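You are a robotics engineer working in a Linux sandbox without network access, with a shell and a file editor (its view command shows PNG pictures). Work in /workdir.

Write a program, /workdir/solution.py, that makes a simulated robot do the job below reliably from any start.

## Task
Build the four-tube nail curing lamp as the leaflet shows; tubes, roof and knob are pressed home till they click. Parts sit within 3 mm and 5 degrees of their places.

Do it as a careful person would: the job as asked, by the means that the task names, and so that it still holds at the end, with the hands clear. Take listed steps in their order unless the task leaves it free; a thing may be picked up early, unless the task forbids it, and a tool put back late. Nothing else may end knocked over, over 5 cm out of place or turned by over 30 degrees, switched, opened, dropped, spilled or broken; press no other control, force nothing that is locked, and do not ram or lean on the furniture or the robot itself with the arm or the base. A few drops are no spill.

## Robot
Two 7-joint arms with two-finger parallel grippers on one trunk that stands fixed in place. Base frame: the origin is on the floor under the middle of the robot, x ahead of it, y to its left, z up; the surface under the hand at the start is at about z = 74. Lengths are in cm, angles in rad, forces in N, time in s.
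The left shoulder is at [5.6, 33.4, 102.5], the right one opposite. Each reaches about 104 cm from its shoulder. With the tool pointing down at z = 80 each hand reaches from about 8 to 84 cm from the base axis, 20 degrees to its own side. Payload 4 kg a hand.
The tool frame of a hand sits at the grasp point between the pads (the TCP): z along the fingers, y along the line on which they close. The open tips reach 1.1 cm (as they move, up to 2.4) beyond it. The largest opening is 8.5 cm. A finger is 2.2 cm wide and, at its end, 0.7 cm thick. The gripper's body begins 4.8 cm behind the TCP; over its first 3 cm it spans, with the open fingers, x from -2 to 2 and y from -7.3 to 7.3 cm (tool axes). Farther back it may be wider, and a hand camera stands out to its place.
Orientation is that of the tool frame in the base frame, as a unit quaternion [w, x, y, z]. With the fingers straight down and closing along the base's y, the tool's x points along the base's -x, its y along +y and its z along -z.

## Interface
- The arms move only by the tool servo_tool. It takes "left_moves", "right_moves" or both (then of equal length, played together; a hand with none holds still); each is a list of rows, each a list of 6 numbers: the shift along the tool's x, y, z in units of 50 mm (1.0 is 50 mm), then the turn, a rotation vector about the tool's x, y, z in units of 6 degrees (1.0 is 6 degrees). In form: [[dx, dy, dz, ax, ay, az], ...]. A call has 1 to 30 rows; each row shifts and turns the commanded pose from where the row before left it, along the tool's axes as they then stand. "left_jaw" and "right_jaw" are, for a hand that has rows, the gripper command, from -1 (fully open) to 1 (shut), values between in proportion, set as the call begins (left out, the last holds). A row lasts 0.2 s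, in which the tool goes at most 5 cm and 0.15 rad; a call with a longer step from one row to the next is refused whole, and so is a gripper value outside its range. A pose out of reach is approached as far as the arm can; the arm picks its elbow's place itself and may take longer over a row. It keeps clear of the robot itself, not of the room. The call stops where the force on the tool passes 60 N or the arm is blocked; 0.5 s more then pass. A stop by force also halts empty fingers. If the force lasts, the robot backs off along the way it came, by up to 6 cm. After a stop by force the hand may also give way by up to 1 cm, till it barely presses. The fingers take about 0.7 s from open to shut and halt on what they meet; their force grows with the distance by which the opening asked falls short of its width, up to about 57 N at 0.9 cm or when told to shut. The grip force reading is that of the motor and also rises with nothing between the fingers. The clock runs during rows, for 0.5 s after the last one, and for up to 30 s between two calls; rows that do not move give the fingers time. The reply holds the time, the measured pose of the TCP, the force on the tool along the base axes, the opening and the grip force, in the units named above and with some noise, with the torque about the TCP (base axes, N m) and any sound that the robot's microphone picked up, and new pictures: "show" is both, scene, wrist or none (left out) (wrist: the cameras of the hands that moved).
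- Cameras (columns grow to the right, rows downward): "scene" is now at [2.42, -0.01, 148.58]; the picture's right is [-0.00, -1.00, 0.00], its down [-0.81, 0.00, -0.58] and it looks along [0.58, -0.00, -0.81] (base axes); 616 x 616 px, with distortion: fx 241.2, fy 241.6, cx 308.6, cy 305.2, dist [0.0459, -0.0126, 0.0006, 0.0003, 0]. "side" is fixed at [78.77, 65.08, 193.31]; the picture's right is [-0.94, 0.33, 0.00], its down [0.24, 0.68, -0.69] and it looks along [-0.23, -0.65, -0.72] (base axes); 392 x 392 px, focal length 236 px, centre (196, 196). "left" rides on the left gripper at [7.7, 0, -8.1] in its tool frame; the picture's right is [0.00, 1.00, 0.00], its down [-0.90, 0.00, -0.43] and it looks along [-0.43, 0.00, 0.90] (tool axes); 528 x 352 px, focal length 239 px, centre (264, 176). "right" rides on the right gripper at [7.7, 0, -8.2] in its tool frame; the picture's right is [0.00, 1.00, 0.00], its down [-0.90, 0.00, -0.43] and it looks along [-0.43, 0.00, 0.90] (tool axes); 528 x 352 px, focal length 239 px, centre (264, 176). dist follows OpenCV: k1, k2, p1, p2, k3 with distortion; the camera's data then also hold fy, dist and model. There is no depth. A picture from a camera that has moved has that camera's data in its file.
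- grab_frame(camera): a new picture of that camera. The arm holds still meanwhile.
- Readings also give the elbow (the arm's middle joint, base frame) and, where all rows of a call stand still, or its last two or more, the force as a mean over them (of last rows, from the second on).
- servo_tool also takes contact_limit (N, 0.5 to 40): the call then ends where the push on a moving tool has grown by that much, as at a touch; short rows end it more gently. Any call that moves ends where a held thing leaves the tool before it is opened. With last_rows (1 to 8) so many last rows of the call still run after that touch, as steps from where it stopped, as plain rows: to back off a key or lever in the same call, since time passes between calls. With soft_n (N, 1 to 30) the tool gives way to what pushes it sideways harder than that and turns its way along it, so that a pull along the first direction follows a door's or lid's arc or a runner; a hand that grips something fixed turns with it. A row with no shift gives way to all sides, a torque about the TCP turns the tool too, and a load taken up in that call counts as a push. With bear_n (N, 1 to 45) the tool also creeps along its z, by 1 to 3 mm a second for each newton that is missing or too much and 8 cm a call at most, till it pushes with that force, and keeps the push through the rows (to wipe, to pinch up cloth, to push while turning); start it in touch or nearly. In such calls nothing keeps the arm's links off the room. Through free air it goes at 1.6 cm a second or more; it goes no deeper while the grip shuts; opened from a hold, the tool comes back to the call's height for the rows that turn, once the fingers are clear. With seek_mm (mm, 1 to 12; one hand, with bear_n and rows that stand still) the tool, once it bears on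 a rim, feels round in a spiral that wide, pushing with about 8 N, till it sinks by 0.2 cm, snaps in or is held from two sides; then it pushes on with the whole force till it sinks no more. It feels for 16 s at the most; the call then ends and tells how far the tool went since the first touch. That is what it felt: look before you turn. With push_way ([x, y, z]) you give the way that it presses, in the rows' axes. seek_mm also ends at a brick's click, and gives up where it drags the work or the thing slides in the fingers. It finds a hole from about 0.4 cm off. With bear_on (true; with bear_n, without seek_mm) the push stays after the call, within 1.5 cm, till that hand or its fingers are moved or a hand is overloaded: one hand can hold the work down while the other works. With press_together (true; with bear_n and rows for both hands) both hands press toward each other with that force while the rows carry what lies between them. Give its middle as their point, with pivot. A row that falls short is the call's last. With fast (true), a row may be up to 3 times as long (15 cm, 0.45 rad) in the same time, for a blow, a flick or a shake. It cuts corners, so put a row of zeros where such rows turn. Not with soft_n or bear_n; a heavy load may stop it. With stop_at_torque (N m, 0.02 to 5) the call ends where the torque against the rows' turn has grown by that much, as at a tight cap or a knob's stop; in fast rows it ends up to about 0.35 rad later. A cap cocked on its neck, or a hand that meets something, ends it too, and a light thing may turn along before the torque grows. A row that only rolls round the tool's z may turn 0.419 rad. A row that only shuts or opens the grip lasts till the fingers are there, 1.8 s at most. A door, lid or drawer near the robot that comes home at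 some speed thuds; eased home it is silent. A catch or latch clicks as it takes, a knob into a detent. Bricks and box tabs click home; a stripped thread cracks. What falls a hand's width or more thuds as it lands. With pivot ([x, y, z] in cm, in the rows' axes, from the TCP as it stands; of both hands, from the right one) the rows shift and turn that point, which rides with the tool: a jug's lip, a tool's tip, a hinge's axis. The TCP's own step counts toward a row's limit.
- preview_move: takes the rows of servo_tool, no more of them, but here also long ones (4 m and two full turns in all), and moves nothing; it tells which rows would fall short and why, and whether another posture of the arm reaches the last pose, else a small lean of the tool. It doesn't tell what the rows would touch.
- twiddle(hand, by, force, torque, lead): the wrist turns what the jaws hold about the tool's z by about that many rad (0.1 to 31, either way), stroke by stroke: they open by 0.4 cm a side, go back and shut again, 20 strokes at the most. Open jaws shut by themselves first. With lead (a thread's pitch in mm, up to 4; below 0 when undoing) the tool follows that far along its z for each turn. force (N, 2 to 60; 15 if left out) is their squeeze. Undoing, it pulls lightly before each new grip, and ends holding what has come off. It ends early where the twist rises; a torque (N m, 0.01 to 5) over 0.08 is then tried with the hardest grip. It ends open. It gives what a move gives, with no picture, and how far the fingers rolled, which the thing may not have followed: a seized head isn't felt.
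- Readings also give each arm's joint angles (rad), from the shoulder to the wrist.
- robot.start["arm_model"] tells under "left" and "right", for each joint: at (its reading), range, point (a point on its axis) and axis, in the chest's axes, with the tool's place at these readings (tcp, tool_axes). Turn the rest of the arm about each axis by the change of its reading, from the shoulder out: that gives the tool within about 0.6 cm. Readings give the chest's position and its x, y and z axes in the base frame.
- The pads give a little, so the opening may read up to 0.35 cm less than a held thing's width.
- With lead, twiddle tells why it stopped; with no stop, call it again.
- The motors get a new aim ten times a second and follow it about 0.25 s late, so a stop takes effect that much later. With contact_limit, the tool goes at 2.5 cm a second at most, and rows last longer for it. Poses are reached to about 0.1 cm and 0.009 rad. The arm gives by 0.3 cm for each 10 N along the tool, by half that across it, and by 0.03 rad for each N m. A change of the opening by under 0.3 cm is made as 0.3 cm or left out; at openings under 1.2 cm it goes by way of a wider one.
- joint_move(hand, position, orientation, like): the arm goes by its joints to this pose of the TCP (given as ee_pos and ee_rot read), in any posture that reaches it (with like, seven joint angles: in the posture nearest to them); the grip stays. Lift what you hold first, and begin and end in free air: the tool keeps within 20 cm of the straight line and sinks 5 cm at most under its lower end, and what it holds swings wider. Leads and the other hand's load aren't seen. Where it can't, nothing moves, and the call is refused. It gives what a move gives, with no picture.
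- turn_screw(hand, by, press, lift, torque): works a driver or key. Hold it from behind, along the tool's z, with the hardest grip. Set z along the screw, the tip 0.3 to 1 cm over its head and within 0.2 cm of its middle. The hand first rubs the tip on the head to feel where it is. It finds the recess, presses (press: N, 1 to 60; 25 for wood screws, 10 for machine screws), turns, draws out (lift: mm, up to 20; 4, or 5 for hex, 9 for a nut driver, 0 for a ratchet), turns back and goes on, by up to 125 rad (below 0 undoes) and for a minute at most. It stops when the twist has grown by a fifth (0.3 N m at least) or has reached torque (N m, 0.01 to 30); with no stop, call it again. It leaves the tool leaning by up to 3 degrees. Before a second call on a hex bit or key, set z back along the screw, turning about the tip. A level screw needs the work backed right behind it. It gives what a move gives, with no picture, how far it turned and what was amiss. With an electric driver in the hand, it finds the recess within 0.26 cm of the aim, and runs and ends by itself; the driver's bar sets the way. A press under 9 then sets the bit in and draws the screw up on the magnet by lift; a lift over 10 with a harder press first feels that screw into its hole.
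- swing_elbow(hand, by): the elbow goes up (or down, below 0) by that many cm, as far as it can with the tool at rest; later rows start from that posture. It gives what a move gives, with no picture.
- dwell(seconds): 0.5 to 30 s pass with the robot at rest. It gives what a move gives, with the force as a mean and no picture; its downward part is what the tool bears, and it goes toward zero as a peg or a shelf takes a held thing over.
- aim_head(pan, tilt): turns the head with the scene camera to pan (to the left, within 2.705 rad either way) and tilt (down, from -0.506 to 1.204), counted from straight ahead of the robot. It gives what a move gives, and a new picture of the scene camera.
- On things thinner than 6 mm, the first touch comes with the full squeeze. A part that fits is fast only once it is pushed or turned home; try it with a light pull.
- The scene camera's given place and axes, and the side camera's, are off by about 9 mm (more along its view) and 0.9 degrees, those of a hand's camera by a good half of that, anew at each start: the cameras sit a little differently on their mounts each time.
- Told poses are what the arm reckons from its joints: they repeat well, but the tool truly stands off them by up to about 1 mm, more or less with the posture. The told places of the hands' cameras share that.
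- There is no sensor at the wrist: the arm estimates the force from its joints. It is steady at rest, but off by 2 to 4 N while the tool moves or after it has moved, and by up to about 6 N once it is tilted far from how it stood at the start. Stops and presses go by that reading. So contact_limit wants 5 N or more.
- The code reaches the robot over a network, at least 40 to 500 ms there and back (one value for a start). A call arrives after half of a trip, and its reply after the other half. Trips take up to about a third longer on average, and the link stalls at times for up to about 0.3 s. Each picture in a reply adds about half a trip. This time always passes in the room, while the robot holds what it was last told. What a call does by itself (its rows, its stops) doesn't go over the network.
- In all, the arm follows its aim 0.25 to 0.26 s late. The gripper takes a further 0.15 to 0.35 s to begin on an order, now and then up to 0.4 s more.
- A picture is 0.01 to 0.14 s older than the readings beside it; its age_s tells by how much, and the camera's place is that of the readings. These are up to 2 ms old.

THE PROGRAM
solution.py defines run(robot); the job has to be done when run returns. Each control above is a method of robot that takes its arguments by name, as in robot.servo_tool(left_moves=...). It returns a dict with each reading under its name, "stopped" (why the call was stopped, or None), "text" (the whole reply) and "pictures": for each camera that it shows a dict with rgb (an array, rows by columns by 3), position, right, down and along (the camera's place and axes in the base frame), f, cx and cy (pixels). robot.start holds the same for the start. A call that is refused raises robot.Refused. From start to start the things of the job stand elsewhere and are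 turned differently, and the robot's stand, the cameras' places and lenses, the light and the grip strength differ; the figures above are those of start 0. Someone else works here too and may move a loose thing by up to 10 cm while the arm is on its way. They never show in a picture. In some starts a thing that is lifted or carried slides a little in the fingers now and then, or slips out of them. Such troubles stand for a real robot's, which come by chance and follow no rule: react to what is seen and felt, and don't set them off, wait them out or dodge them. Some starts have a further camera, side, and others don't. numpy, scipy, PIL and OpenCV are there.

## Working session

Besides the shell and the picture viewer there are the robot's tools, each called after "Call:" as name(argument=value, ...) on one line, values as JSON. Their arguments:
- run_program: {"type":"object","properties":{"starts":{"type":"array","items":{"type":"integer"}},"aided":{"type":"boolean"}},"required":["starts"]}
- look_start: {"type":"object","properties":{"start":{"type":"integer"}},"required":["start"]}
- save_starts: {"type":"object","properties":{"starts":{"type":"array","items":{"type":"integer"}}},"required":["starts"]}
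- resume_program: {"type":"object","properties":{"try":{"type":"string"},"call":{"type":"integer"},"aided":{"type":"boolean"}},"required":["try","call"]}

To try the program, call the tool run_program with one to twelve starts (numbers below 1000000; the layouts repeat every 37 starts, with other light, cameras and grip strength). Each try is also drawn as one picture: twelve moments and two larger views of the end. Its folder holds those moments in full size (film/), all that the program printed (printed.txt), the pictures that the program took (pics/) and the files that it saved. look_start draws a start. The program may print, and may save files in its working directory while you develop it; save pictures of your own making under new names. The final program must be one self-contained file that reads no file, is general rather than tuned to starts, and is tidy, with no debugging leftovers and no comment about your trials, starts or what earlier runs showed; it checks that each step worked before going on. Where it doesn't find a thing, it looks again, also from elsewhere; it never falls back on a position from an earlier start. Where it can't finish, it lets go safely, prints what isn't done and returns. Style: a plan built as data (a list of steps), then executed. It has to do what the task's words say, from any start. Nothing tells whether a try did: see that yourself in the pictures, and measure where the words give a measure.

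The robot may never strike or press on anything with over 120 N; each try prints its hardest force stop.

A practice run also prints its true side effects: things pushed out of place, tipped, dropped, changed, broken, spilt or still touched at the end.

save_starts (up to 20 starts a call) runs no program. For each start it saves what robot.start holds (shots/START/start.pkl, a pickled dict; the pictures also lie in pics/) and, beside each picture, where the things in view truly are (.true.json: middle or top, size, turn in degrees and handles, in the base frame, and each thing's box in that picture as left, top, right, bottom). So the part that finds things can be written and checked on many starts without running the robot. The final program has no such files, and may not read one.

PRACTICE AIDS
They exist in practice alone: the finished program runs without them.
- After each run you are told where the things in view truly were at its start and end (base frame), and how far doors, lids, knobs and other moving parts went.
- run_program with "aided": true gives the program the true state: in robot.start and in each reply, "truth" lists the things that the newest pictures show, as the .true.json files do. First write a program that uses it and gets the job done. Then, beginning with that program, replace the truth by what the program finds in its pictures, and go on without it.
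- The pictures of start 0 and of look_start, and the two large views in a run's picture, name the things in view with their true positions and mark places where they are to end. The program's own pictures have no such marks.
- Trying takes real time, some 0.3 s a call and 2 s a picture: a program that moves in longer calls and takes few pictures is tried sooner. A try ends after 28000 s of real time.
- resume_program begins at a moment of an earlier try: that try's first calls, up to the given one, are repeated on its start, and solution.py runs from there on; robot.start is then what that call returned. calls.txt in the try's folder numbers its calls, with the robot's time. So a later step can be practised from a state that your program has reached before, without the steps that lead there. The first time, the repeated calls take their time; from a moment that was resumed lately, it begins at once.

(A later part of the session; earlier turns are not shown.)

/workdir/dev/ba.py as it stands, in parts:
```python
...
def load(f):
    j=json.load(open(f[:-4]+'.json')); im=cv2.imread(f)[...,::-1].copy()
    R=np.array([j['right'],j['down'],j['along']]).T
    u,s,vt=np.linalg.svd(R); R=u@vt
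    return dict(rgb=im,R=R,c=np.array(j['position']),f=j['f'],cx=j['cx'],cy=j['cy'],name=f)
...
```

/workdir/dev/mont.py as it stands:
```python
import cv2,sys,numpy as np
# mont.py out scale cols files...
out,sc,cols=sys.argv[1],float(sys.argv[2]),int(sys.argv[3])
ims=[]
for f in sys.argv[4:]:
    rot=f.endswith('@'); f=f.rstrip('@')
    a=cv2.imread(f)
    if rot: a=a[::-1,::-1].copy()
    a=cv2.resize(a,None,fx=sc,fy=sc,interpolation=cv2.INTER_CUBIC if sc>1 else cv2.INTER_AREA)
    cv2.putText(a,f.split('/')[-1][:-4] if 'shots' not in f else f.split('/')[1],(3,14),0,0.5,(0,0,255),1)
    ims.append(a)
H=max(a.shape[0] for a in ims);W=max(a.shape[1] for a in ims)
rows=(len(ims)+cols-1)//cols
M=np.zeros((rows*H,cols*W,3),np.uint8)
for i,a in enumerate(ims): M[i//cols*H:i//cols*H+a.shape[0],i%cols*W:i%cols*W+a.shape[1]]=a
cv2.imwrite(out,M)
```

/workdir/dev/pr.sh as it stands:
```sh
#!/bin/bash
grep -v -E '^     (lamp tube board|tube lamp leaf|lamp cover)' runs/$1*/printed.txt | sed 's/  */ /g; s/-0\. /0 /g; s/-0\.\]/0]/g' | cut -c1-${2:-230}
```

```bash
cd /workdir; cat > dev/layouts.py <<'E'
import pickle,json,glob,numpy as np
def layout(n):
    T={}
    for f in sorted(glob.glob(f'shots/{n}/pics/*.true.json')):
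        j=json.load(open(f))
        for t in (j if isinstance(j,list) else j['things']):
            T.setdefault(t['name'],{})[tuple(t['centre'])]=t
    return {k:list(v.values()) for k,v in T.items()}
if __name__=='__main__':
    print(json.dumps(layout(2))[:1500])
    for n in range(37):
        s=pickle.load(open(f'shots/{n}/start.pkl','rb')); L=layout(n)
        f=lambda k:' '.join('%5.1f %5.1f %4.1f %4.0f %2.0f'%(*t['centre'],t['yaw'],t['tilt']) for t in L.get(k,[]))
        print('%2d'%n,'B',f('tube lamp body'),'|TB',f('lamp tube board')[:22],'|P',f('mirror pan'),'|R',f('lamp roof'),'|',np.round(s['left_joint angles'],1).tolist(),np.round(s['right_joint angles'],1).tolist())
E
python3 dev/layouts.py | sed 's/, /,/g'
```

```text
{"tube lamp body": [{"name": "tube lamp body","centre": [50.0,2.0,79.1],"size": [24.4,21.0,10.2],"yaw": -90.0,"tilt": 0,"foot_top_z": [74.0,84.2],"box": [100,219,175,275]}],"mirror pan": [{"name": "mirror pan","centre": [43.8,-28.9,76.3],"size": [19.0,13.4,1.6],"yaw": -85.0,"tilt": 0,"foot_top_z": [75.5,77.1],"box": [180,212,205,227]}],"mirror side wall": [{"name": "mirror side wall","centre": [61.0,36.0,78.6],"size": [14.5,0.4,7.7],"yaw": -90.0,"tilt": 0,"foot_top_z": [74.8,82.5],"box": [48,264,78,304]},{"name": "mirror side wall","centre": [66.0,36.0,78.6],"size": [14.5,0.4,7.7],"yaw": -90.0,"tilt": 0,"foot_top_z": [74.8,82.5],"box": [37,261,66,301]}],"plug-in lamp tube": [{"name": "plug-in lamp tube","centre": [48.7,42.0,75.8],"size": [3.2,2.0,15.5],"yaw": -90.0,"tilt": 90,"foot_top_z": [74.8,76.8],"box": [63,300,104,318]},{"name": "plug-in lamp tube","centre": [48.7,36.5,75.8],"size": [3.2,2.0,15.5],"yaw": -90.0,"tilt": 90,"foot_top_z": [74.8,76.8],"box": [73,291,113,308]},{"name": "plug-in lamp tube","centre": [48.7,31.0,75.8],"size":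 [3.2,2.0,15.5],"yaw": -90.0,"tilt": 90,"foot_top_z": [74.8,76.8],"box": [82,282,121,299]},{"name": "plug-in lamp tube","centre": [48.7,25.5,75.8],"size": [3.2,2.0,15.5],"yaw": -90.0,"tilt": 90,"foot_top_z": [74.8,76.8],"box": [91,275,130,290]}],"lamp roof": [{"name": "lamp roof","centre": [58.3,-27.8,76.2],"size": [23.
 0 B  46.7   0.3 79.1   93  0 |TB  58.8  30.8 75.2  -91  |P  47.3 -32.5 76.2  -25  3 |R  73.5 -30.6 75.8   -1  2 | [-0.8,0.7,-1.7,1.5,0.7,1.7,2.4] [0.1,0.4,-0.5,1.4,0.2,1.5,2.5]
 1 B  60.0   7.0 79.1  -90  0 |TB  63.5  36.5 75.2  -90  |P  50.8 -22.5 76.3   79  0 |R  78.0 -28.8 75.8    4  2 | [-1.0,0.4,-1.4,1.5,0.4,1.6,2.7] [0.4,0.4,-0.3,1.2,0.1,1.6,2.5]
 2 B  50.0   2.0 79.1  -90  0 |TB  53.5  31.5 75.2  -90  |P  43.8 -28.9 76.3  -85  0 |R  58.3 -27.8 76.2  -85  0 | [2.4,-0.8,1.3,1.5,0.8,1.8,2.2] [0.7,0.3,-0.1,1.5,0.0,1.4,2.3]
 3 B  65.0   2.0 79.1  -90  0 |TB  68.4  31.3 75.2  -88  |P  54.9 -27.7 76.2  -82 10 |R  73.4 -27.1 76.2   89  0 | [-0.9,0.4,-1.4,1.5,0.4,1.5,2.7] [0.4,0.4,-0.3,1.4,0.1,1.4,2.4]
 4 B  55.0 -13.0 79.1  -90  0 |TB  58.5  16.5 75.2  -90  |P  43.8 -41.6 76.1 -172  4 |R  63.9 -42.9 76.2  -85  0 | [-0.2,0.5,-0.8,1.5,0.3,1.3,2.6] [-0.5,0.4,-1.0,1.5,0.4,1.4,2.6]
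 5 B  55.0  -8.0 79.1  -90  0 |TB  58.5  21.5 75.2  -90  |P  45.8 -36.6 76.3 -178  0 |R  65.1 -38.4 76.2  -93  0 | [-0.1,0.3,-0.4,1.4,0.1,1.4,2.9] [0.0,0.6,-0.6,1.3,0.3,1.4,2.5]
 6 B  60.0   2.0 79.1  -90  0 |TB  63.5  31.5 75.2  -90  |P  50.8 -32.3 76.2   97  4 |R  69.4 -27.4 76.2  -90  0 | [0.5,0.4,0.9,1.4,-0.3,1.4,-2.7] [0.7,0.3,-0.1,1.5,0.0,1.3,2.4]
 7 B  50.8 -12.1 79.1   89  0 |TB  53.5  16.5 75.2  -90  |P  39.5 -44.5 76.2  -98 11 |R  60.1 -42.6 76.2  -92  0 | [-0.0,0.2,-0.5,1.5,0.1,1.5,2.6] [-0.4,0.5,-1.0,1.4,0.4,1.4,2.5]
 8 B  60.0  -8.0 79.1  -90  0 |TB  63.5  21.5 75.2  -90  |P  52.1 -35.8 76.3 -123  0 |R  70.9 -36.9 76.2  -92  0 | [-0.5,0.4,-0.8,1.4,0.3,1.4,2.8] [-0.3,0.3,-0.9,1.5,0.2,1.5,2.6]
 9 B  50.0  -3.0 79.1  -90  0 |TB  53.5  26.5 75.2  -90  |P  37.9 -38.4 76.0   89 10 |R  68.9 -35.9 75.8   -5  2 | [-0.2,0.4,-0.5,1.5,0.2,1.3,2.8] [0.2,0.6,-0.5,1.2,0.3,1.4,2.5]
10 B  60.0  -8.0 79.1  -90  0 |TB  63.5  21.5 75.2  -90  |P  50.6 -37.3 76.3 -115  0 |R  69.8 -36.4 76.2  -92  0 | [-0.6,0.6,-1.3,1.4,0.6,1.6,2.5] [0.0,0.3,-0.7,1.4,0.2,1.4,2.5]
11 B  55.0   7.0 79.1  -90  0 |TB  58.5  36.5 75.2  -90  |P  49.1 -24.1 76.3  -86  0 |R  63.7 -23.1 76.2  -86  0 | [0.5,0.5,1.2,1.4,-0.5,1.6,-2.6] [0.4,0.4,-0.3,1.2,0.1,1.6,2.5]
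12 B  65.0  -8.0 79.1  -90  0 |TB  69.0  21.2 75.2  -90  |P  52.6 -35.8 76.3   79  0 |R  72.7 -36.0 76.2  -87  0 | [-0.0,0.2,-0.5,1.5,0.1,1.4,2.6] [-0.3,0.5,-0.9,1.4,0.4,1.4,2.5]
13 B  60.0  -8.0 79.1  -90  0 |TB  63.5  21.5 75.2  -90  |P  56.5 -37.7 76.3  -92  0 |R  71.1 -38.2 76.2  -92  0 | [-0.3,0.4,-0.7,1.5,0.2,1.3,2.7] [0.1,0.4,-0.6,1.4,0.2,1.5,2.5]
14 B  49.4  -7.6 79.1 -174  0 |TB  58.3  21.2 75.2  -88  |P  47.3 -36.5 76.3   76  0 |R  66.1 -34.9 76.2  -89  0 | [0.0,0.2,-0.4,1.5,0.1,1.5,2.7] [-0.1,0.5,-0.7,1.4,0.4,1.4,2.5]
15 B  50.0  -3.0 79.1  -90  0 |TB  54.0  25.5 75.2  -90  |P  40.6 -31.8 76.3  102  0 |R  64.0 -40.3 75.8  173  2 | [0.6,0.5,1.2,1.4,-0.5,1.6,-2.7] [-0.1,0.5,-0.7,1.3,0.3,1.4,2.5]
16 B  50.0   7.0 79.1  -90  0 |TB  53.5  36.5 75.2  -90  |P  43.9 -23.2 76.3  -84  0 |R  58.4 -21.6 76.2  -84  0 | [-0.8,0.3,-1.0,1.6,0.2,1.4,2.9] [0.8,0.3,-0.0,1.4,0.0,1.4,2.3]
17 B  50.0  -3.0 79.1  -90  0 |TB  53.5  26.5 75.2  -90  |P  42.4 -34.9 76.3   85  0 |R  67.6 -35.4 75.8 -171  2 | [-0.5,0.5,-0.8,1.4,0.4,1.4,2.8] [0.3,0.4,-0.3,1.4,0.1,1.4,2.4]
18 B  60.0   7.0 79.1  -90  0 |TB  63.5  36.5 75.2  -90  |P  53.4 -21.2 76.3  -95  0 |R  68.0 -22.6 76.2  -95  0 | [1.1,0.4,1.6,1.6,-0.4,1.6,-2.6] [0.7,0.4,-0.0,1.5,0.0,1.3,2.3]
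19 B  55.6   6.0 79.1  176  0 |TB  64.0  35.9 75.2  -91  |P  50.2 -21.5 76.3  -85  0 |R  69.0 -24.3 76.2  -91  0 | [0.3,0.4,0.7,1.5,-0.2,1.4,-2.8] [0.8,0.3,0.0,1.3,-0.0,1.5,2.4]
20 B  48.1  -2.5 79.1   85  0 |TB  53.5  26.5 75.2  -90  |P  45.0 -33.1 76.3  -94  0 |R  59.5 -34.0 76.2  -94  0 | [-0.5,0.3,-0.8,1.5,0.2,1.4,2.8] [0.3,0.4,-0.4,1.3,0.1,1.5,2.5]
21 B  55.0   2.0 79.1  -90  0 |TB  58.5  31.5 75.2  -90  |P  50.2 -27.9 76.3  -84  0 |R  64.7 -26.4 76.2  -84  0 | [-0.4,0.3,-0.7,1.5,0.2,1.5,2.8] [0.6,0.3,-0.2,1.5,0.0,1.3,2.4]
22 B  50.0  -8.0 79.1  -90  0 |TB  53.5  21.5 75.2  -90  |P  39.3 -40.5 76.3 -124  0 |R  58.5 -36.6 76.2  -87  0 | [-0.1,0.2,-0.5,1.6,0.1,1.4,2.7] [-0.3,0.3,-1.0,1.5,0.3,1.5,2.5]
23 B  65.0  -8.0 79.1  -90  0 |TB  68.5  21.5 75.2  -90  |P  55.9 -36.5 76.3 -163  0 |R  75.1 -36.3 76.2  -87  0 | [-0.7,0.5,-1.2,1.6,0.5,1.3,2.6] [-0.4,0.6,-1.1,1.5,0.5,1.4,2.4]
24 B  65.0  -8.0 79.1  -90  0 |TB  68.5  21.5 75.2  -90  |P  58.0 -36.1 76.3  -91  0 |R  72.6 -36.2 76.2  -91  0 | [-0.4,0.7,-1.2,1.5,0.6,1.4,2.3] [-0.2,0.6,-0.9,1.4,0.4,1.4,2.5]
25 B  56.7 -12.6 79.1   92  0 |TB  63.5  16.5 75.2  -90  |P  51.1 -39.3 76.2  101  4 |R  68.8 -44.3 76.2  -91  0 | [-0.1,0.4,-0.6,1.5,0.2,1.3,2.7] [-0.5,0.4,-1.2,1.5,0.4,1.5,2.4]
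26 B  50.0  -3.0 79.1  -90  0 |TB  53.5  26.5 75.2  -90  |P  45.4 -31.1 76.3  -93  0 |R  69.0 -34.2 75.8    0  2 | [-0.7,0.5,-1.2,1.6,0.5,1.4,2.6] [0.1,0.3,-0.6,1.3,0.2,1.6,2.5]
27 B  55.0  -1.3 79.1  177  0 |TB  58.5  31.5 75.2  -90  |P  47.4 -29.9 76.3 -105  0 |R  65.4 -28.4 76.2  -92  0 | [0.7,0.4,1.2,1.6,-0.4,1.4,-2.6] [0.4,0.4,-0.3,1.4,0.1,1.4,2.5]
28 B  56.5  -0.7 79.1 -179  0 |TB  63.5  31.5 75.2  -90  |P  51.2 -26.4 76.3  122  0 |R  70.5 -27.7 76.2  -93  0 | [1.1,0.4,1.5,1.5,-0.4,1.6,-2.7] [0.4,0.4,-0.3,1.3,0.1,1.4,2.5]
29 B  60.0  -3.0 79.1  -90  0 |TB  63.5  26.5 75.2  -90  |P  50.4 -33.7 76.3   77  0 |R  68.1 -31.6 76.2  -88  0 | [-0.4,0.1,-0.7,1.6,0.1,1.5,2.8] [0.3,0.4,-0.5,1.3,0.2,1.5,2.4]
30 B  50.0 -13.0 79.1  -90  0 |TB  53.3  16.0 75.2  -90  |P  36.5 -49.9 76.0   85 10 |R  57.9 -43.1 76.2  -86  0 | [-0.2,0.3,-0.8,1.4,0.2,1.5,2.5] [-0.2,0.3,-0.8,1.5,0.2,1.5,2.5]
31 B  49.1  -9.6 79.1   86  0 |TB  58.5  21.5 75.2  -90  |P  48.0 -35.4 76.3   87  0 |R  65.7 -37.5 76.2  -90  0 | [-0.5,0.3,-0.8,1.5,0.2,1.4,2.8] [0.1,0.4,-0.6,1.4,0.2,1.4,2.4]
32 B  60.0  -8.0 79.1  -90  0 |TB  63.5  21.5 75.2  -90  |P  55.7 -38.9 76.3  -87  0 |R  70.3 -38.2 76.2  -87  0 | [-0.7,0.6,-1.3,1.5,0.5,1.5,2.5] [-0.0,0.3,-0.6,1.4,0.2,1.5,2.6]
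33 B  65.0  -8.0 79.1  -90  0 |TB  68.5  21.5 75.2  -90  |P  54.5 -34.4 76.3  105  0 |R  73.4 -37.1 76.2  -92  0 | [-0.2,0.2,-0.6,1.5,0.1,1.4,2.7] [0.0,0.4,-0.7,1.4,0.2,1.4,2.4]
34 B  55.0   2.0 79.1  -90  0 |TB  58.8  30.9 75.2  -90  |P  42.8 -28.5 76.3 -119 11 |R  63.1 -28.9 76.2  -98  0 | [-0.7,0.6,-1.3,1.5,0.5,1.5,2.5] [0.6,0.3,-0.1,1.4,0.0,1.4,2.4]
35 B  65.0  -8.0 79.1  -90  0 |TB  68.5  21.5 75.2  -90  |P  56.0 -41.1 76.3  -58  0 |R  75.2 -38.0 76.2  -89  0 | [-0.2,0.5,-0.8,1.4,0.4,1.4,2.5] [-0.4,0.6,-1.1,1.4,0.5,1.5,2.4]
36 B  56.3  -4.0 79.1  177  0 |TB  53.2  25.1 75.2  -85  |P  42.5 -29.8 76.3   92  0 |R  66.8 -35.6 75.8 -171  2 | [-0.5,0.3,-0.8,1.4,0.3,1.5,2.8] [-0.0,0.3,-0.7,1.5,0.2,1.4,2.5]
```

```bash
cd /workdir; sed -n '/^def run/,$p' runs/008*/solution.py; dev/pr.sh 007 260 | cut -c1-260 | awk 'NR%2==0' | head -40
```

```text
def run(robot):
    b=Bot(robot)
    b.cmd['left']=(np.array([51.54,10.1,80.56]),ori(0,20))
    b.by('left',[0,0,0.17])
    # hold: lean backward and to the right
    R=Ry(22)@Rx(10)@ori(-90)
    tip=np.array([58,2,83.2])
    p=tip-2.35*R[:,2]
    b.go('right',[58,-15,95],R,jaw=1)
    b.go('right',p+[0,0,4],R)
    b.go('right',p+[0,0,-.5],R,step=.3,contact_limit=6)
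    b.go('right',hold=10,bear_n=35,bear_on=True,show='both')
    b.truth('body')
    b.by('left',[1.0,0,0],step=.2,hold=2)
    for i in range(8):
        r=b.by('left',[.15,0,0],hold=2); b.say('right','      ')
        if 'click' in r['text']: break
    b.go('left',show='both')
    b.truth('tube','body')
    b.by('left',[-.6,0,0],hold=2)
    b.jaw('left',4.3)
    b.by('left',[-1,0,8],show='both')
    b.truth('tube','body')
2 zero l 2.0 [44.98 35. 99.98] e [-0.02 0. -0.02] [0. 0. 0.] F [0.9, 0.2, 0.1] T [-0.07, 0.13, 0.2] g 8.53 0.1 q [2.2, -0.9, 1.3, 1.8, 0.9, 1.7, 2.2]
4 zero l 3.7 [44.98 34.99 99.98] e [-0.02 -0.01 -0.02] [0. 0. 0.] F [0.8, 0.0, 0.1] T [-0.04, 0.12, 0.22] g 8.53 0.1 q [2.2, -0.9, 1.3, 1.8, 0.9, 1.7, 2.2]
6 .05 l 5.4 [45.11 35.03 99.97] e [ 0.01 0.03 -0.03] [0. 0. 0.] F [0.5, 0.2, 0.6] T [-0.07, 0.07, 0.16] g 8.53 0.1 q [2.2, -0.9, 1.3, 1.8, 0.9, 1.7, 2.2]
8 .05 l 7.0 [45.2 34.98 99.99] e [ 0. -0.02 -0.01] [0. 0. 0.] F [0.3, 0.7, 0.3] T [-0.14, 0.0, 0.14] g 8.53 0.0 q [2.2, -0.9, 1.3, 1.8, 0.9, 1.7, 2.2]
10 .2 l 8.7 [ 45.2 35.42 100.01] e [0. 0.02 0.01] [0. 0. 0.] F [1.4, -0.2, 0.3] T [-0.01, -0.05, 0.12] g 8.53 0.0 q [2.2, -0.9, 1.3, 1.8, 0.9, 1.7, 2.2]
12 .2 l 10.3 [45.24 35.83 99.96] e [ 0.04 0.03 -0.04] [0. 0. 0.] F [0.5, 0.0, 1.8] T [-0.09, -0.11, 0.17] g 8.53 0.1 q [2.2, -0.9, 1.3, 1.8, 0.9, 1.7, 2.3]
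14 1 l 13.6 [45.25 35.76 98.02] e [ 0.05 -0.04 0.02] [0. 0. 0.] F [0.2, 1.2, 1.7] T [-0.02, -0.08, 0.25] g 8.53 0.2 q [2.2, -1.0, 1.3, 1.8, 0.9, 1.6, 2.2]
16 1 slow l 18.9 [45.22 35.8 95.99] e [ 0.02 0 -0.01] [0. 0. 0.] F [-0.9, 2.2, 1.5] T [-0.18, -0.26, 0.12] g 8.53 0.1 q [2.2, -1.0, 1.4, 1.8, 1.0, 1.6, 2.2]
18 r 23.2 [ 37.31 -29.48 81.2 ] e [-0.01 -0.01 -0.05] [0.1 0.1 0.1] F [-0.5, -0.9, 0.7] T [0.18, -0.11, -0.08] g 2.95 0.0 q [0.3, 0.4, 0.2, 2.3, -0.2, 0.5, 1.8]
20 r 26.5 [ 37.25 -29.47 78.24] e [-0.07 0 -0.01] [ 0.2 0. -0.1] F [-0.4, 0.1, 0.7] T [0.08, -0.02, -0.06] g 0.4 39.4 q [0.2, 0.5, 0.2, 2.3, -0.3, 0.3, 1.8]
 mirror pan [43.8, -28.9, 86.3] -85.0 0 [85.5, 87.1]
24 r 32.6 [41.17 2.08 78.93] e [-0.03 0.08 -0.02] [0 0.3 0.2] F [-0.7, -1.3, -0.6] T [0.15, 0.04, 0.04] g 0.4 39.2 q [0.9, 0.8, 0.2, 1.7, -0.2, 0.8, 1.0]
26 r 34.8 [41.17 2.04 78.26] e [-0.03 0.04 0.81] [0.1 0.2 0.2] F [-0.2, -0.4, 1.3] T [0.15, -0.1, -0.1] g 0.4 39.4 q [0.9, 0.8, 0.2, 1.7, -0.2, 0.7, 1.0] stopped in row 7 (right hand): the force on the tool changed by as much as was asked; the commanded pose n
28 r 37.8 [41.82 2.06 78.31] e [-0.38 0.06 -0.05] [0 0.3 0.2] F [-5.7, -0.7, 0.5] T [0.21, -0.13, -0.03] g 0.4 39.6 q [0.9, 0.8, 0.2, 1.6, -0.2, 0.7, 1.0]
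 mirror pan [48.3, 2.1, 76.0] -90.0 0 [75.1, 76.8]
31 r 41.5 [42.15 2.01 88.38] e [-0.05 0.01 0.02] [0.2 0.3 0.2] F [-0.5, 0.0, 0.7] T [0.01, -0.09, 0.04] g 2.0 0.1 q [0.9, 0.6, 0.2, 1.6, -0.2, 1.0, 0.9]
 mirror pan [48.3, 2.0, 75.9] -90.0 0 [75.1, 76.7]
34 l 46.5 [53.24 25.4 87.19] e [ 0.05 -0.1 -0.02] [ 0. 0.1 -0.2] F [-1.9, -1.5, 2.8] T [0.2, -0.05, 0.2] g 4.28 0.1 q [2.5, -1.0, 1.6, 2.1, 1.5, 1.2, 1.7]
36 l 49.4 [53.2 25.45 77.25] e [ 0.01 -0.05 0.04] [-0.1 0.1 -0.1] F [-0.1, 0.5, 4.1] T [-0.07, 0.16, 0.25] g 4.28 0.1 q [2.5, -1.2, 1.8, 2.1, 1.8, 1.2, 1.6]
38 l 53.1 [53.18 25.49 87.26] e [-0.01 -0.01 0.05] [ 0. 0 -0.1] F [-1.1, -1.4, 0.6] T [0.28, -0.38, 0.05] g 3.2 42.7 q [2.5, -1.0, 1.6, 2.1, 1.5, 1.2, 1.7]
 plug-in lamp tube [48.7, 42.0, 75.8] -90.0 90 [74.8, 76.8]
 plug-in lamp tube [48.7, 31.0, 75.8] -90.0 90 [74.8, 76.8]
40 l 54.8 [49.92 10.05 86.54] e [-0.02 -0.05 -0.02] [ 0.1 0 -0.1] F [-0.8, 1.3, 1.5] T [0.03, 0.13, 0.02] g 3.2 42.7 q [2.9, -1.0, 1.7, 2.0, 1.5, 1.3, 1.4]
42 l 56.8 [51.49 10.05 80.54] e [-0.05 -0.05 -0.02] [ 0. 0 -0.1] F [-1.6, 0.1, 2.2] T [0.04, -0.23, 0.13] g 3.2 42.8 q [2.9, -1.1, 1.8, 2.0, 1.6, 1.2, 1.4]
44 l 59.4 [51.76 10.06 80.6 ] e [-0.18 -0.04 0.04] [ 0. 0.1 -0.1] F [-5.6, 1.8, 2.7] T [-0.19, -0.27, 0.07] g 3.2 42.9 q [2.9, -1.1, 1.8, 2.0, 1.6, 1.2, 1.4]
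46 l 61.8 [52.26 10.06 80.73] e [-0.08 -0.04 0.17] [ 0. -0.3 -0.1] F [-3.8, 0.5, 4.7] T [0.04, -0.43, 0.06] g 3.2 43.0 q [2.9, -1.1, 1.8, 2.0, 1.6, 1.2, 1.4]
48 l 64.3 [52.71 10.12 80.74] e [-0.03 0.02 0.18] [ 0. -0.2 0. ] F [-4.0, 1.5, 4.6] T [-0.06, -0.58, 0.07] g 3.2 42.6 q [2.9, -1.1, 1.8, 1.9, 1.6, 1.2, 1.4]
50 l 66.7 [52.8 10.09 80.76] e [-0.34 -0.01 0.2 ] [ 0.1 0.1 -0.1] F [-10.1, 2.9, 6.3] T [-0.11, -0.41, 0.07] g 3.2 42.8 q [2.9, -1.1, 1.8, 1.9, 1.6, 1.2, 1.4]
52 l 69.2 [53.09 10.1 80.74] e [-0.45 0. 0.18] [ 0. 0.2 -0.2] F [-11.6, 4.2, 7.7] T [-0.32, -0.09, 0.04] g 3.2 43.2 q [2.9, -1.1, 1.8, 1.9, 1.6, 1.2, 1.4]
 tube lamp body [50.2, 2.1, 79.1] -91.0 0 [74.0, 84.2]
 plug-in lamp tube [48.7, 36.5, 75.8] -90.0 90 [74.8, 76.8]
 plug-in lamp tube [48.6, 10.1, 79.2] -90.0 90 [78.2, 80.2]
```

```bash
cd /workdir; python3 dev/mont.py pics/m.png 1.5 2 runs/006_start2/pics/024_right.png runs/006_start2/pics/031_right.png runs/006_start2/pics/038_right.png runs/006_start2/pics/048_right.png
```

```text
(no output)
```

View /workdir/pics/m.png

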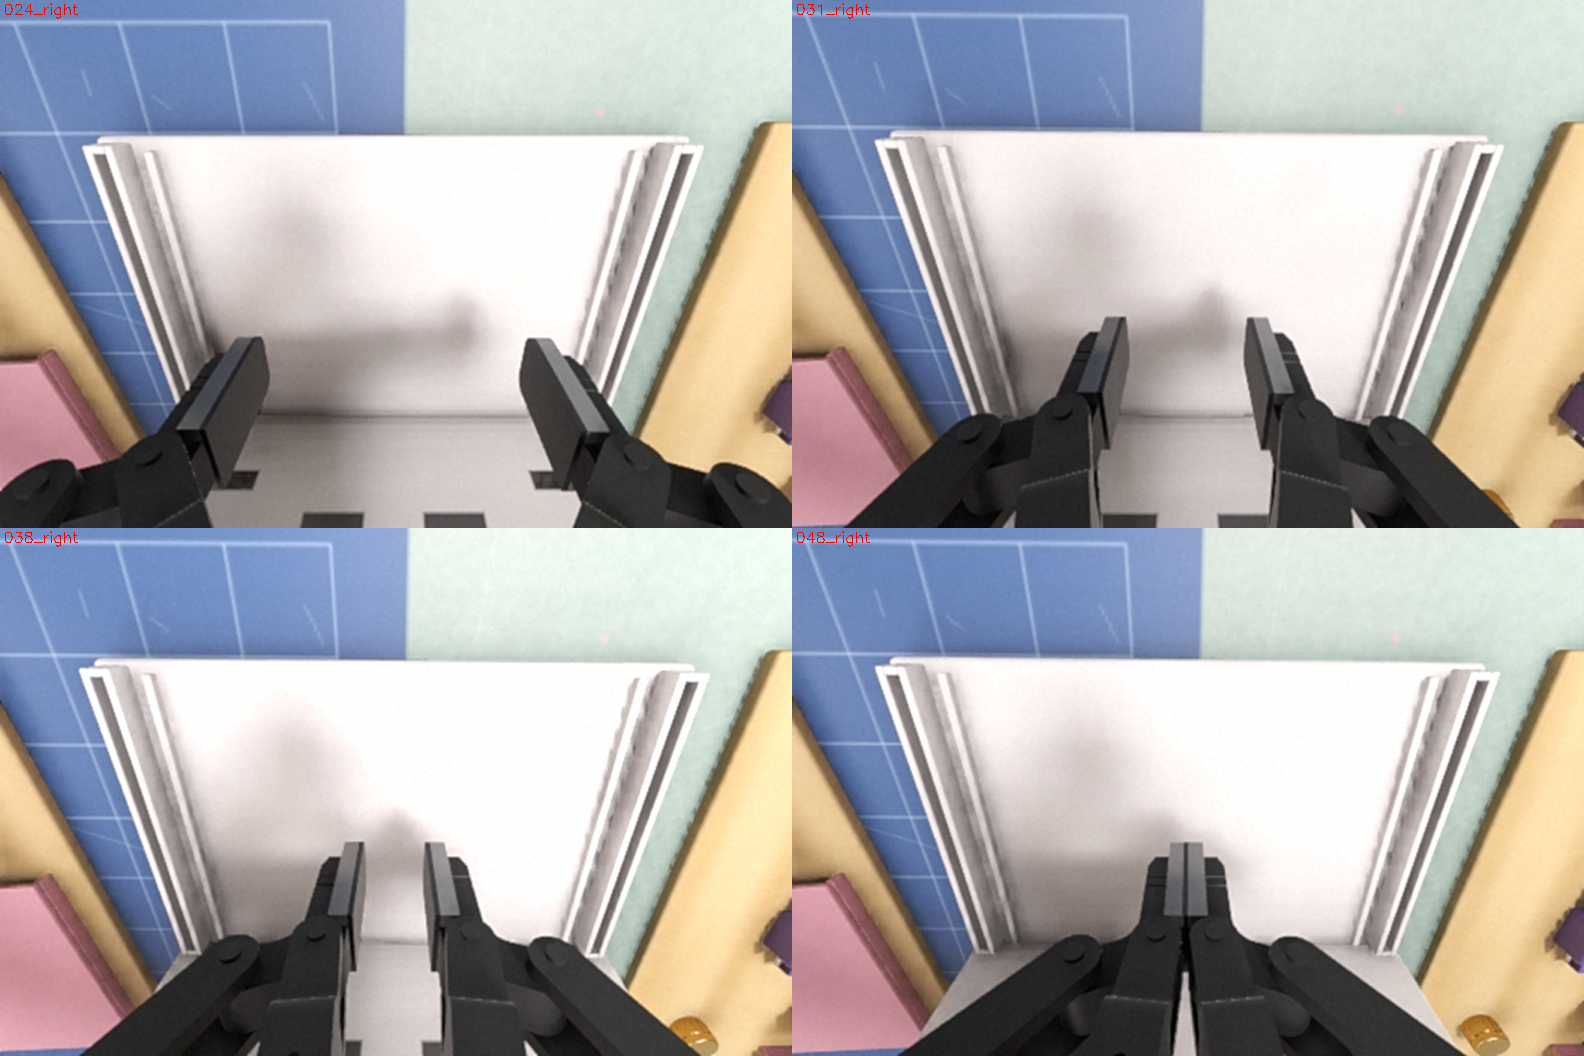

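```bash
cd /workdir; ls runs/008_start2/film; python3 -c "
import cv2,glob
for f in sorted(glob.glob('runs/008_start2/film/*'))[-3:]: print(f,cv2.imread(f).shape)"
```

```text
00_0s.png
01_12s.png
02_19s.png
03_31s.png
04_45s.png
05_57s.png
06_63s.png
07_70s.png
08_81s.png
09_83s.png
10_88s.png
11_88s.png
runs/008_start2/film/09_83s.png (400, 640, 3)
runs/008_start2/film/10_88s.png (400, 640, 3)
runs/008_start2/film/11_88s.png (400, 640, 3)
```

View /workdir/runs/008_start2/film.png

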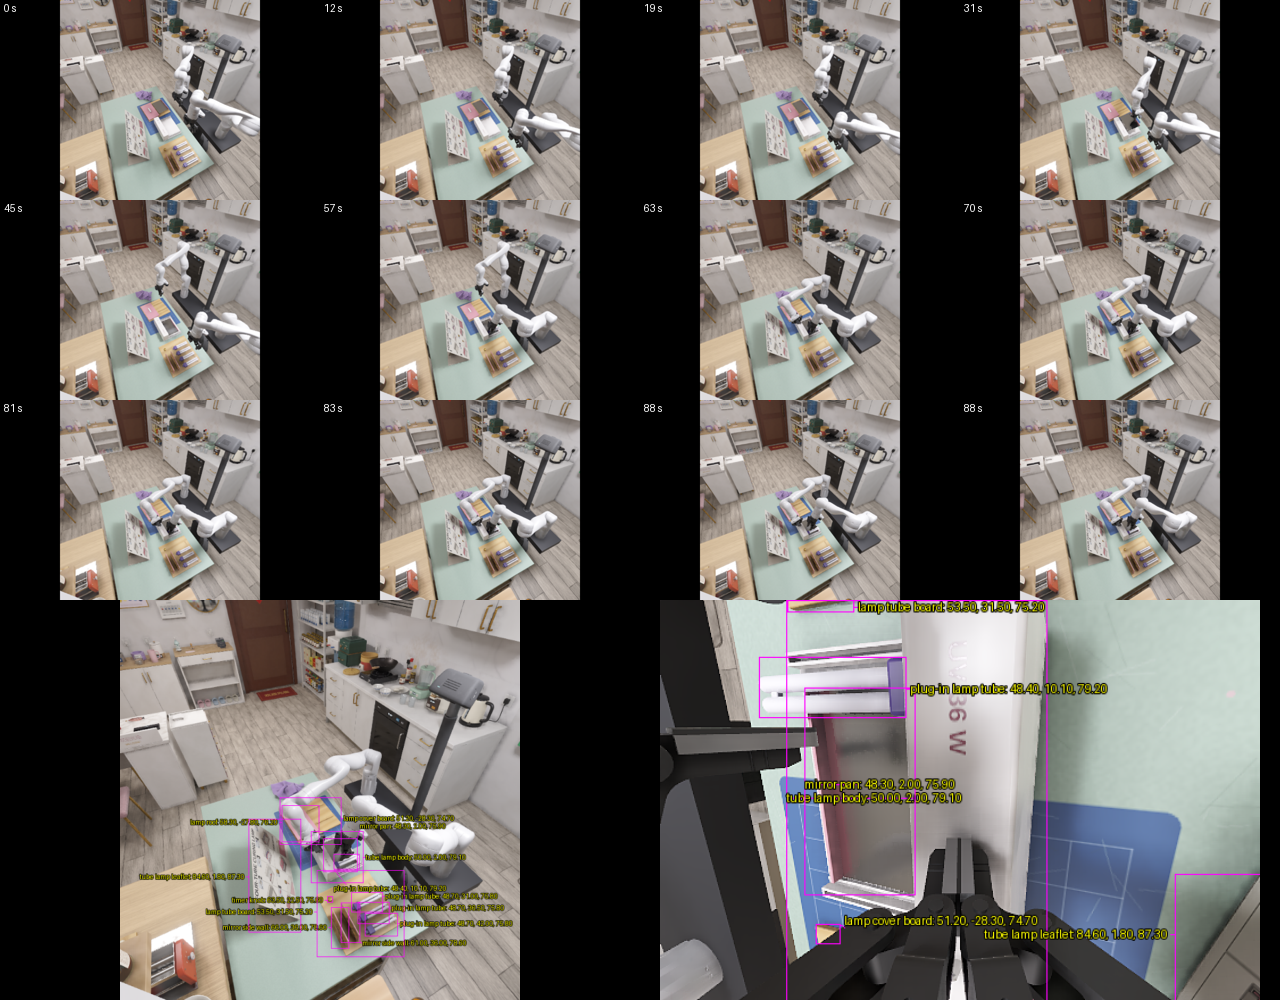

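```bash
cd /workdir; cat > /tmp/e.py <<'E'
import sys; sys.path.insert(0,'dev')
from layouts import *
names=set()
for n in range(37):
    L=layout(n); names|=set(L)
    b=L['tube lamp body'][0]; e=L['tube lamp leaflet'][0]
    print(n,b['centre'][:2],b['yaw'],'E',np.round(np.array(e['centre'])-[*b['centre'][:2],0],1),e['yaw'],e['tilt'],e['size'],e['foot_top_z'],'K',L['timer knob'][0]['centre'][:2],L['timer knob'][0]['yaw'])
print(names)
E
python3 /tmp/e.py | sed 's/, /,/g'
```

```text
Traceback (most recent call last):
  File "/tmp/e.py", line 6, in <module>
    b=L['tube lamp body'][0]; e=L['tube lamp leaflet'][0]
                                ~^^^^^^^^^^^^^^^^^^^^^
KeyError: 'tube lamp leaflet'
```

```bash
cd /workdir; sed -i "s/e=L\['tube lamp leaflet'\]\[0\]/e=L.get('tube lamp leaflet',[None])[0]\n    if e is None: print(n,'none'); continue/; s/,'K',L.*$/)/" /tmp/e.py; python3 /tmp/e.py | sed 's/, /,/g'
```

```text
0 none
1 none
2 none
3 none
4 none
5 [55.0,-8.0] -90.0 E [33.5  3.1 87.3] -90.0 0 [42.0,19.3,26.5] [74.0,100.5]
6 none
7 [50.8,-12.1] 89.0 E [29.9 -4.2 87.3] -87.0 0 [42.0,19.3,26.5] [74.0,100.5]
8 none
9 [50.0,-3.0] -90.0 E [33.8  0.2 87.3] -99.0 0 [42.0,19.3,26.5] [74.0,100.5]
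10 none
11 none
12 none
13 none
14 [49.4,-7.6] -174.0 E [39.9  3.3 87.3] -103.0 0 [42.0,19.3,26.5] [74.0,100.5]
15 [50.0,-3.0] -90.0 E [34.4  1.3 87.3] -96.0 0 [42.0,19.3,26.5] [74.0,100.5]
16 none
17 none
18 none
19 none
20 [48.1,-2.5] 85.0 E [32.1 -0.7 87.3] -90.0 0 [42.0,19.3,26.5] [74.0,100.5]
21 none
22 none
23 none
24 none
25 none
26 none
27 none
28 none
29 none
30 none
31 none
32 none
33 none
34 none
35 none
36 none
{'lamp cover board','lamp tube board','plug-in lamp tube','tube lamp body','mirror pan','mirror side wall','lamp roof','tube lamp leaflet','timer knob'}
```

```bash
mkdir -p /workdir/src; cd /workdir; cat > src/10_geometry.py <<'E'
"""Build the four-tube nail curing lamp: pan, tubes, walls, roof, knob.

Lengths are in cm and poses are 4x4 matrices in the robot's base frame.
"""
import itertools
from dataclasses import dataclass, field

import cv2
import numpy as np
from scipy.ndimage import gaussian_filter1d, map_coordinates
from scipy.spatial.transform import Rotation


class Trouble(Exception):
    """A step did not work out."""


# ---------------------------------------------------------------- geometry

UP = np.array([0.0, 0.0, 1.0])


def pose(rotation=np.eye(3), position=(0, 0, 0)):
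    T = np.eye(4)
    T[:3, :3], T[:3, 3] = rotation, position
    return T


def shift(x, y, z):
    return pose(position=(x, y, z))


def turn(axis, degrees):
    return pose(Rotation.from_euler(axis, degrees, degrees=True).as_matrix())


def nudge(step):
    """Pose from a shift and a rotation vector."""
    return pose(cv2.Rodrigues(np.array(step[3:], float))[0], step[:3])


def inverse(T):
    return pose(T[:3, :3].T, -T[:3, :3].T @ T[:3, 3])


def apply(T, points):
    return np.asarray(points, float) @ T[:3, :3].T + T[:3, 3]


def moved(T, by):
    return pose(T[:3, :3], T[:3, 3] + by)


def raised(T, by):
    return moved(T, by * UP)


def rotation_vector(R):
    return Rotation.from_matrix(R[:3, :3]).as_rotvec()


def apart(A, B):
    """Distance and angle (degrees) between two poses."""
    angle = np.linalg.norm(rotation_vector(inverse(A) @ B))
    return np.linalg.norm(A[:3, 3] - B[:3, 3]), np.degrees(angle)


def heading(vector):
    return np.degrees(np.arctan2(vector[1], vector[0]))


def tilt(T):
    return np.degrees(np.arccos(np.clip(T[2, 2], -1, 1)))


def unit(v):
    return v / np.maximum(np.linalg.norm(v, axis=-1, keepdims=True), 1e-9)

E
cat > /tmp/k.py <<'E'
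exec(open('src/10_geometry.py').read())
import pickle
np.set_printoptions(precision=3,suppress=True,linewidth=160)
for n in (0,2,11):
  s=pickle.load(open(f'shots/{n}/start.pkl','rb'))
  for h in ('left','right'):
    m=s['arm_model'][h]; T=np.eye(4); P=[];A=[]
    for at,p,a in zip(m['at'],m['point'],m['axis']):
        p=np.array(p);a=unit(np.array(a)); P.append(apply(T,p));A.append(T[:3,:3]@a)
        R=cv2.Rodrigues(-at*a)[0]; T=T@pose(R,p-R@p)
    print(n,h,s['chest position'],s['chest axes']); print(np.c_[P,A]); print(T@pose(np.array(m['tool_axes']).T,m['tcp']))
  if n==0: continue
  break
E
python3 /tmp/k.py
```

```text
0 left [0.01, 0.02, 102.48] [[1.0, 0.0, 0.0], [0.0, 1.0, 0.0], [0.0, 0.0, 1.0]]
[[  6.     33.    -12.84    0.      0.     -1.   ]
 [  6.006  33.538   0.     -0.      1.      0.   ]
 [  6.001  34.17   21.036   0.     -0.      1.   ]
 [  5.997  33.533  42.072  -0.      1.      0.   ]
 [  5.993  32.89   62.922  -0.     -0.      1.   ]
 [  5.994  32.866  73.507  -0.      1.      0.   ]
 [  5.99   32.851  90.257  -0.     -0.      1.   ]]
[[ -1.      0.     -0.      5.984]
 [ -0.     -1.     -0.     32.85 ]
 [ -0.     -0.      1.    104.457]
 [  0.      0.      0.      1.   ]]
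0 right [0.01, 0.02, 102.48] [[1.0, 0.0, 0.0], [0.0, 1.0, 0.0], [0.0, 0.0, 1.0]]
[[  6.    -33.    -12.84    0.      0.      1.   ]
 [  5.998 -33.535   0.     -0.      1.      0.   ]
 [  6.004 -34.176  21.035  -0.      0.     -1.   ]
 [  6.005 -33.533  42.074  -0.      1.      0.   ]
 [  6.007 -32.905  62.916  -0.      0.     -1.   ]
 [  6.002 -32.89   73.508  -0.      1.      0.   ]
 [  5.996 -32.87   90.258  -0.      0.     -1.   ]]
[[ -1.      0.      0.      5.997]
 [ -0.     -1.     -0.    -32.872]
 [  0.     -0.      1.    104.458]
 [  0.      0.      0.      1.   ]]
2 left [-0.01, 0.01, 102.48] [[1.0, 0.0, 0.0], [0.0, 1.0, 0.0], [0.0, 0.0, 1.0]]
[[  6.     33.    -12.84    0.      0.     -1.   ]
 [  5.999  33.537  -0.      0.      1.      0.   ]
 [  6.002  34.174  21.04   -0.     -0.      1.   ]
 [  5.998  33.538  42.074   0.      1.      0.   ]
 [  5.993  32.9    62.92   -0.     -0.      1.   ]
 [  5.994  32.882  73.517   0.      1.      0.   ]
 [  5.997  32.858  90.267  -0.     -0.      1.   ]]
[[ -1.     -0.     -0.      5.997]
 [  0.     -1.     -0.     32.86 ]
 [ -0.     -0.      1.    104.467]
 [  0.      0.      0.      1.   ]]
2 right [-0.01, 0.01, 102.48] [[1.0, 0.0, 0.0], [0.0, 1.0, 0.0], [0.0, 0.0, 1.0]]
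[[  6.    -33.    -12.84    0.      0.      1.   ]
 [  6.    -33.538   0.      0.      1.      0.   ]
 [  6.003 -34.177  21.037  -0.     -0.     -1.   ]
 [  6.002 -33.542  42.081  -0.      1.      0.   ]
 [  6.012 -32.901  62.925  -0.      0.     -1.   ]
 [  6.009 -32.882  73.514   0.      1.      0.   ]
 [  6.001 -32.865  90.264  -0.     -0.     -1.   ]]
[[ -1.     -0.      0.      5.999]
 [  0.     -1.      0.    -32.864]
 [  0.      0.      1.    104.464]
 [  0.      0.      0.      1.   ]]
```

```bash
cd /workdir; cat > src/20_arm.py <<'E'

# ---------------------------------------------------------------- the arms

FULL_GAP = 8.53
SWIVELS = np.radians(np.arange(-40, 81, 10))


def finger_reach(gap):
    """How far the fingertips stand beyond the TCP at this opening."""
    return np.sqrt(5.7 ** 2 - (gap / 2 - 0.7) ** 2) - 3.347


def hand_balls(gap):
    """Balls (x, y, z, radius) in the tool frame that cover gripper and camera."""
    half, tip = gap / 2, finger_reach(gap)
    finger = [(0, half + 0.5, tip - 1.2, 1.2), (0, half + 0.7, tip - 3.2, 1.4),
              (0, half + 1.2, tip - 5.4, 2.0), (0, 0.5 * half + 3.6, -6.3, 2.0)]
    mirrored = [(x, -y, z, r) for x, y, z, r in finger]
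    return np.array(finger + mirrored + [
        (0, 0, -9.5, 4.3), (0, 0, -14, 4.6), (0, 0, -19, 4.7), (0, 0, -25, 4.8),
        (7.9, 1.2, -9.8, 2.4), (7.9, -1.2, -9.8, 2.4), (5.5, 0, -12.5, 2.5)])


def placed_balls(T, balls):
    return np.c_[apply(T, balls[:, :3]), balls[:, 3]]


def clearance(balls, others):
    """Least gap between two sets of balls; the first may be a stack of sets."""
    gaps = np.linalg.norm(balls[..., :, None, :3] - others[:, :3], axis=-1)
    return (gaps - balls[..., :, None, 3] - others[:, 3]).min(axis=(-1, -2))


def zyz(R):
    """Euler angles about z, y, z of a stack of rotations, the middle one positive."""
    return np.stack([np.arctan2(R[:, 1, 2], R[:, 0, 2]), np.arccos(np.clip(R[:, 2, 2], -1, 1)),
                     np.arctan2(R[:, 2, 1], -R[:, 2, 0])], axis=1)


class Arm:
    """An arm as a ball shoulder, a hinge elbow and a ball wrist."""

    def __init__(self, model, chest):
        T, points, axes = np.eye(4), [], []
        for at, point, axis in zip(model["at"], np.array(model["point"]), np.array(model["axis"])):
            points.append(apply(T, point))
            axes.append(T[:3, :3] @ axis)
            R = cv2.Rodrigues(-at * unit(axis))[0]
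            T = T @ pose(R, point - R @ point)
        tool = T @ pose(np.array(model["tool_axes"]).T, model["tcp"])
        self.sign = np.sign(np.sum(axes, axis=1))
        self.range = np.array(model["range"])
        self.shoulder = chest + (*points[0][:2], points[1][2])
        self.upper = points[3][2] - points[1][2]
        self.fore = points[5][2] - points[3][2]
        self.palm = tool[2, 3] - points[5][2]
        self.flange = np.round(tool[:3, :3])

    def forward(self, q):
        """Elbow, wrist and tool pose at these joint angles."""
        a = q * self.sign
        upper = Rotation.from_euler("ZYZ", a[:3]).as_matrix()
        fore = upper @ Rotation.from_euler("Y", a[3]).as_matrix()
        R = fore @ Rotation.from_euler("ZYZ", a[4:]).as_matrix() @ self.flange
        elbow = self.shoulder + self.upper * upper[:, 2]
        wrist = elbow + self.fore * fore[:, 2]
        return elbow, wrist, pose(R, wrist + self.palm * R[:, 2])

    def link_balls(self, elbow, wrist):
        steps = np.linspace(0, 1, 6)[:, None]
        elbow, wrist = elbow[..., None, :], wrist[..., None, :]
        centres = np.concatenate([self.shoulder + steps[2:] * (elbow - self.shoulder),
                                  elbow + steps[1:] * (wrist - elbow)], axis=-2)
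        return np.concatenate([centres, np.full(centres.shape[:-1] + (1,), 6.0)], axis=-1)

    def postures(self, T):
        """For each elbow swivel: joint angles, how awkward they are, and the links' balls."""
        wrist = T[:3, 3] - self.palm * T[:3, 2]
        span = np.linalg.norm(wrist - self.shoulder)
        slack = self.upper + self.fore - span
        if slack < 0.3 or span < 26:
            return None
        along = (wrist - self.shoulder) / span
        left = unit(np.cross(UP, along))
        foot = (self.upper ** 2 - self.fore ** 2 + span ** 2) / (2 * span)
        ring = (np.cos(SWIVELS)[:, None] * np.cross(along, left)
                + np.sin(SWIVELS)[:, None] * left * np.sign(self.shoulder[1]))
        elbow = self.shoulder + foot * along + np.sqrt(self.upper ** 2 - foot ** 2) * ring
        z1, z2 = unit(elbow - self.shoulder), unit(wrist - elbow)
        hinge = unit(np.cross(z1, z2))
        upper = np.stack([np.cross(hinge, z1), hinge, z1], axis=2)
        fore = np.stack([np.cross(hinge, z2), hinge, z2], axis=2)
        q = self.sign * np.c_[zyz(upper), np.arccos(np.sum(z1 * z2, axis=1)),
                              zyz(fore.transpose(0, 2, 1) @ T[:3, :3] @ self.flange.T)]
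        room = np.minimum(q - self.range[:, 0], self.range[:, 1] - q)
        room = np.minimum(np.delete(room, 3, axis=1).min(axis=1), np.abs(q[:, 5]) - 0.1)
        room = np.minimum(room, self.range[3, 1] + 0.1 - q[:, 3])
        cost = (0.6 * (SWIVELS - 0.35) ** 2 + 30 * np.maximum(0.35 - room, 0) ** 2
                + 0.25 * max(3 - slack, 0) ** 2 + np.where(room < 0.08, np.inf, 0))
        return q, cost, self.link_balls(elbow, wrist)

    def posture_for(self, poses, others=None):
        """Cost and joint angles of the easiest posture for a short path of tool poses."""
        options = [self.postures(T) for T in poses]
        if any(option is None for option in options):
            return np.inf, None
        cost = np.max([option[1] for option in options], axis=0)
        for (q0, _, _), (q1, _, _) in zip(options, options[1:]):
            cost[np.abs(q1 - q0).max(axis=1) > 2] = np.inf
        if others is not None:
            gap = np.min([clearance(option[2], others) for option in options], axis=0)
            cost += 0.05 * np.maximum(8 - gap, 0) ** 2 + np.where(gap < 1.5, np.inf, 0)
        best = np.argmin(cost)
        return cost[best], options[0][0][best]

E
cat > /tmp/k.py <<'E'
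exec(open('src/10_geometry.py').read()+open('src/20_arm.py').read())
import pickle,time
np.set_printoptions(precision=2,suppress=True,linewidth=160)
for n in (0,2,11):
  s=pickle.load(open(f'shots/{n}/start.pkl','rb'))
  for h in ('left','right'):
    a=Arm(s['arm_model'][h],np.array(s['chest position']))
    q=np.array(s[h+'_joint angles']); e,w,T=a.forward(q)
    print(q,e-s[h+'_elbow'],T[:3,3]-s[h+'_ee_pos'])
    t=time.time(); c,qq=a.posture_for([T]); print('  ',c,qq,apart(a.forward(qq)[2],T),time.time()-t)
E
python3 /tmp/k.py
```

```text
[-0.82  0.69 -1.66  1.51  0.69  1.67  2.36] [ 1.29 -0.45 -0.48] [ 1.67 -0.09 -0.83]
   0.01808192093353711 [-0.75  0.41 -1.2   1.51  0.39  1.48  2.68] (np.float64(3.552713678800501e-15), np.float64(1.366829354969387e-14)) 0.0009701251983642578
[ 0.13  0.36 -0.54  1.38  0.18  1.46  2.48] [ 0.25  0.68 -0.07] [ 0.62  0.12 -0.28]
   5.235812863793789e-07 [-0.    0.39 -0.77  1.38  0.27  1.48  2.39] (np.float64(8.881784197001252e-15), np.float64(1.0068185449152154e-14)) 0.0005948543548583984
[ 2.36 -0.79  1.32  1.48  0.79  1.81  2.24] [-0.4   1.05 -0.46] [ 0.01  1.24 -0.88]
   0.01808192093353711 [-0.75  0.4  -1.22  1.48  0.38  1.52  2.68] (np.float64(3.552713678800501e-15), np.float64(2.1000549926645602e-14)) 0.0005795955657958984
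[ 0.73  0.33 -0.06  1.46  0.02  1.35  2.35] [-0.33  0.48 -0.03] [0.18 0.01 0.01]
   5.235812863793789e-07 [ 0.27  0.41 -0.77  1.46  0.28  1.39  2.1 ] (np.float64(1.6110097386971715e-14), np.float64(1.763423457126438e-14)) 0.0005137920379638672
[ 0.55  0.52  1.16  1.36 -0.47  1.55 -2.58] [-0.89 -0.59  0.21] [-1.25  0.    0.54]
   0.16390698676125368 [-0.88  0.65 -1.43  1.36  0.64  1.65  2.69] (np.float64(1.4210854715202004e-14), np.float64(2.763415964909292e-14)) 0.0006356239318847656
[ 0.4   0.41 -0.31  1.19  0.13  1.55  2.45] [-0.07  0.59 -0.12] [ 0.4   0.01 -0.21]
   5.235812863793789e-07 [ 0.21  0.46 -0.65  1.19  0.27  1.58  2.33] (np.float64(3.5001442624672365e-14), np.float64(2.114005266194914e-14)) 0.0005061626434326172
```

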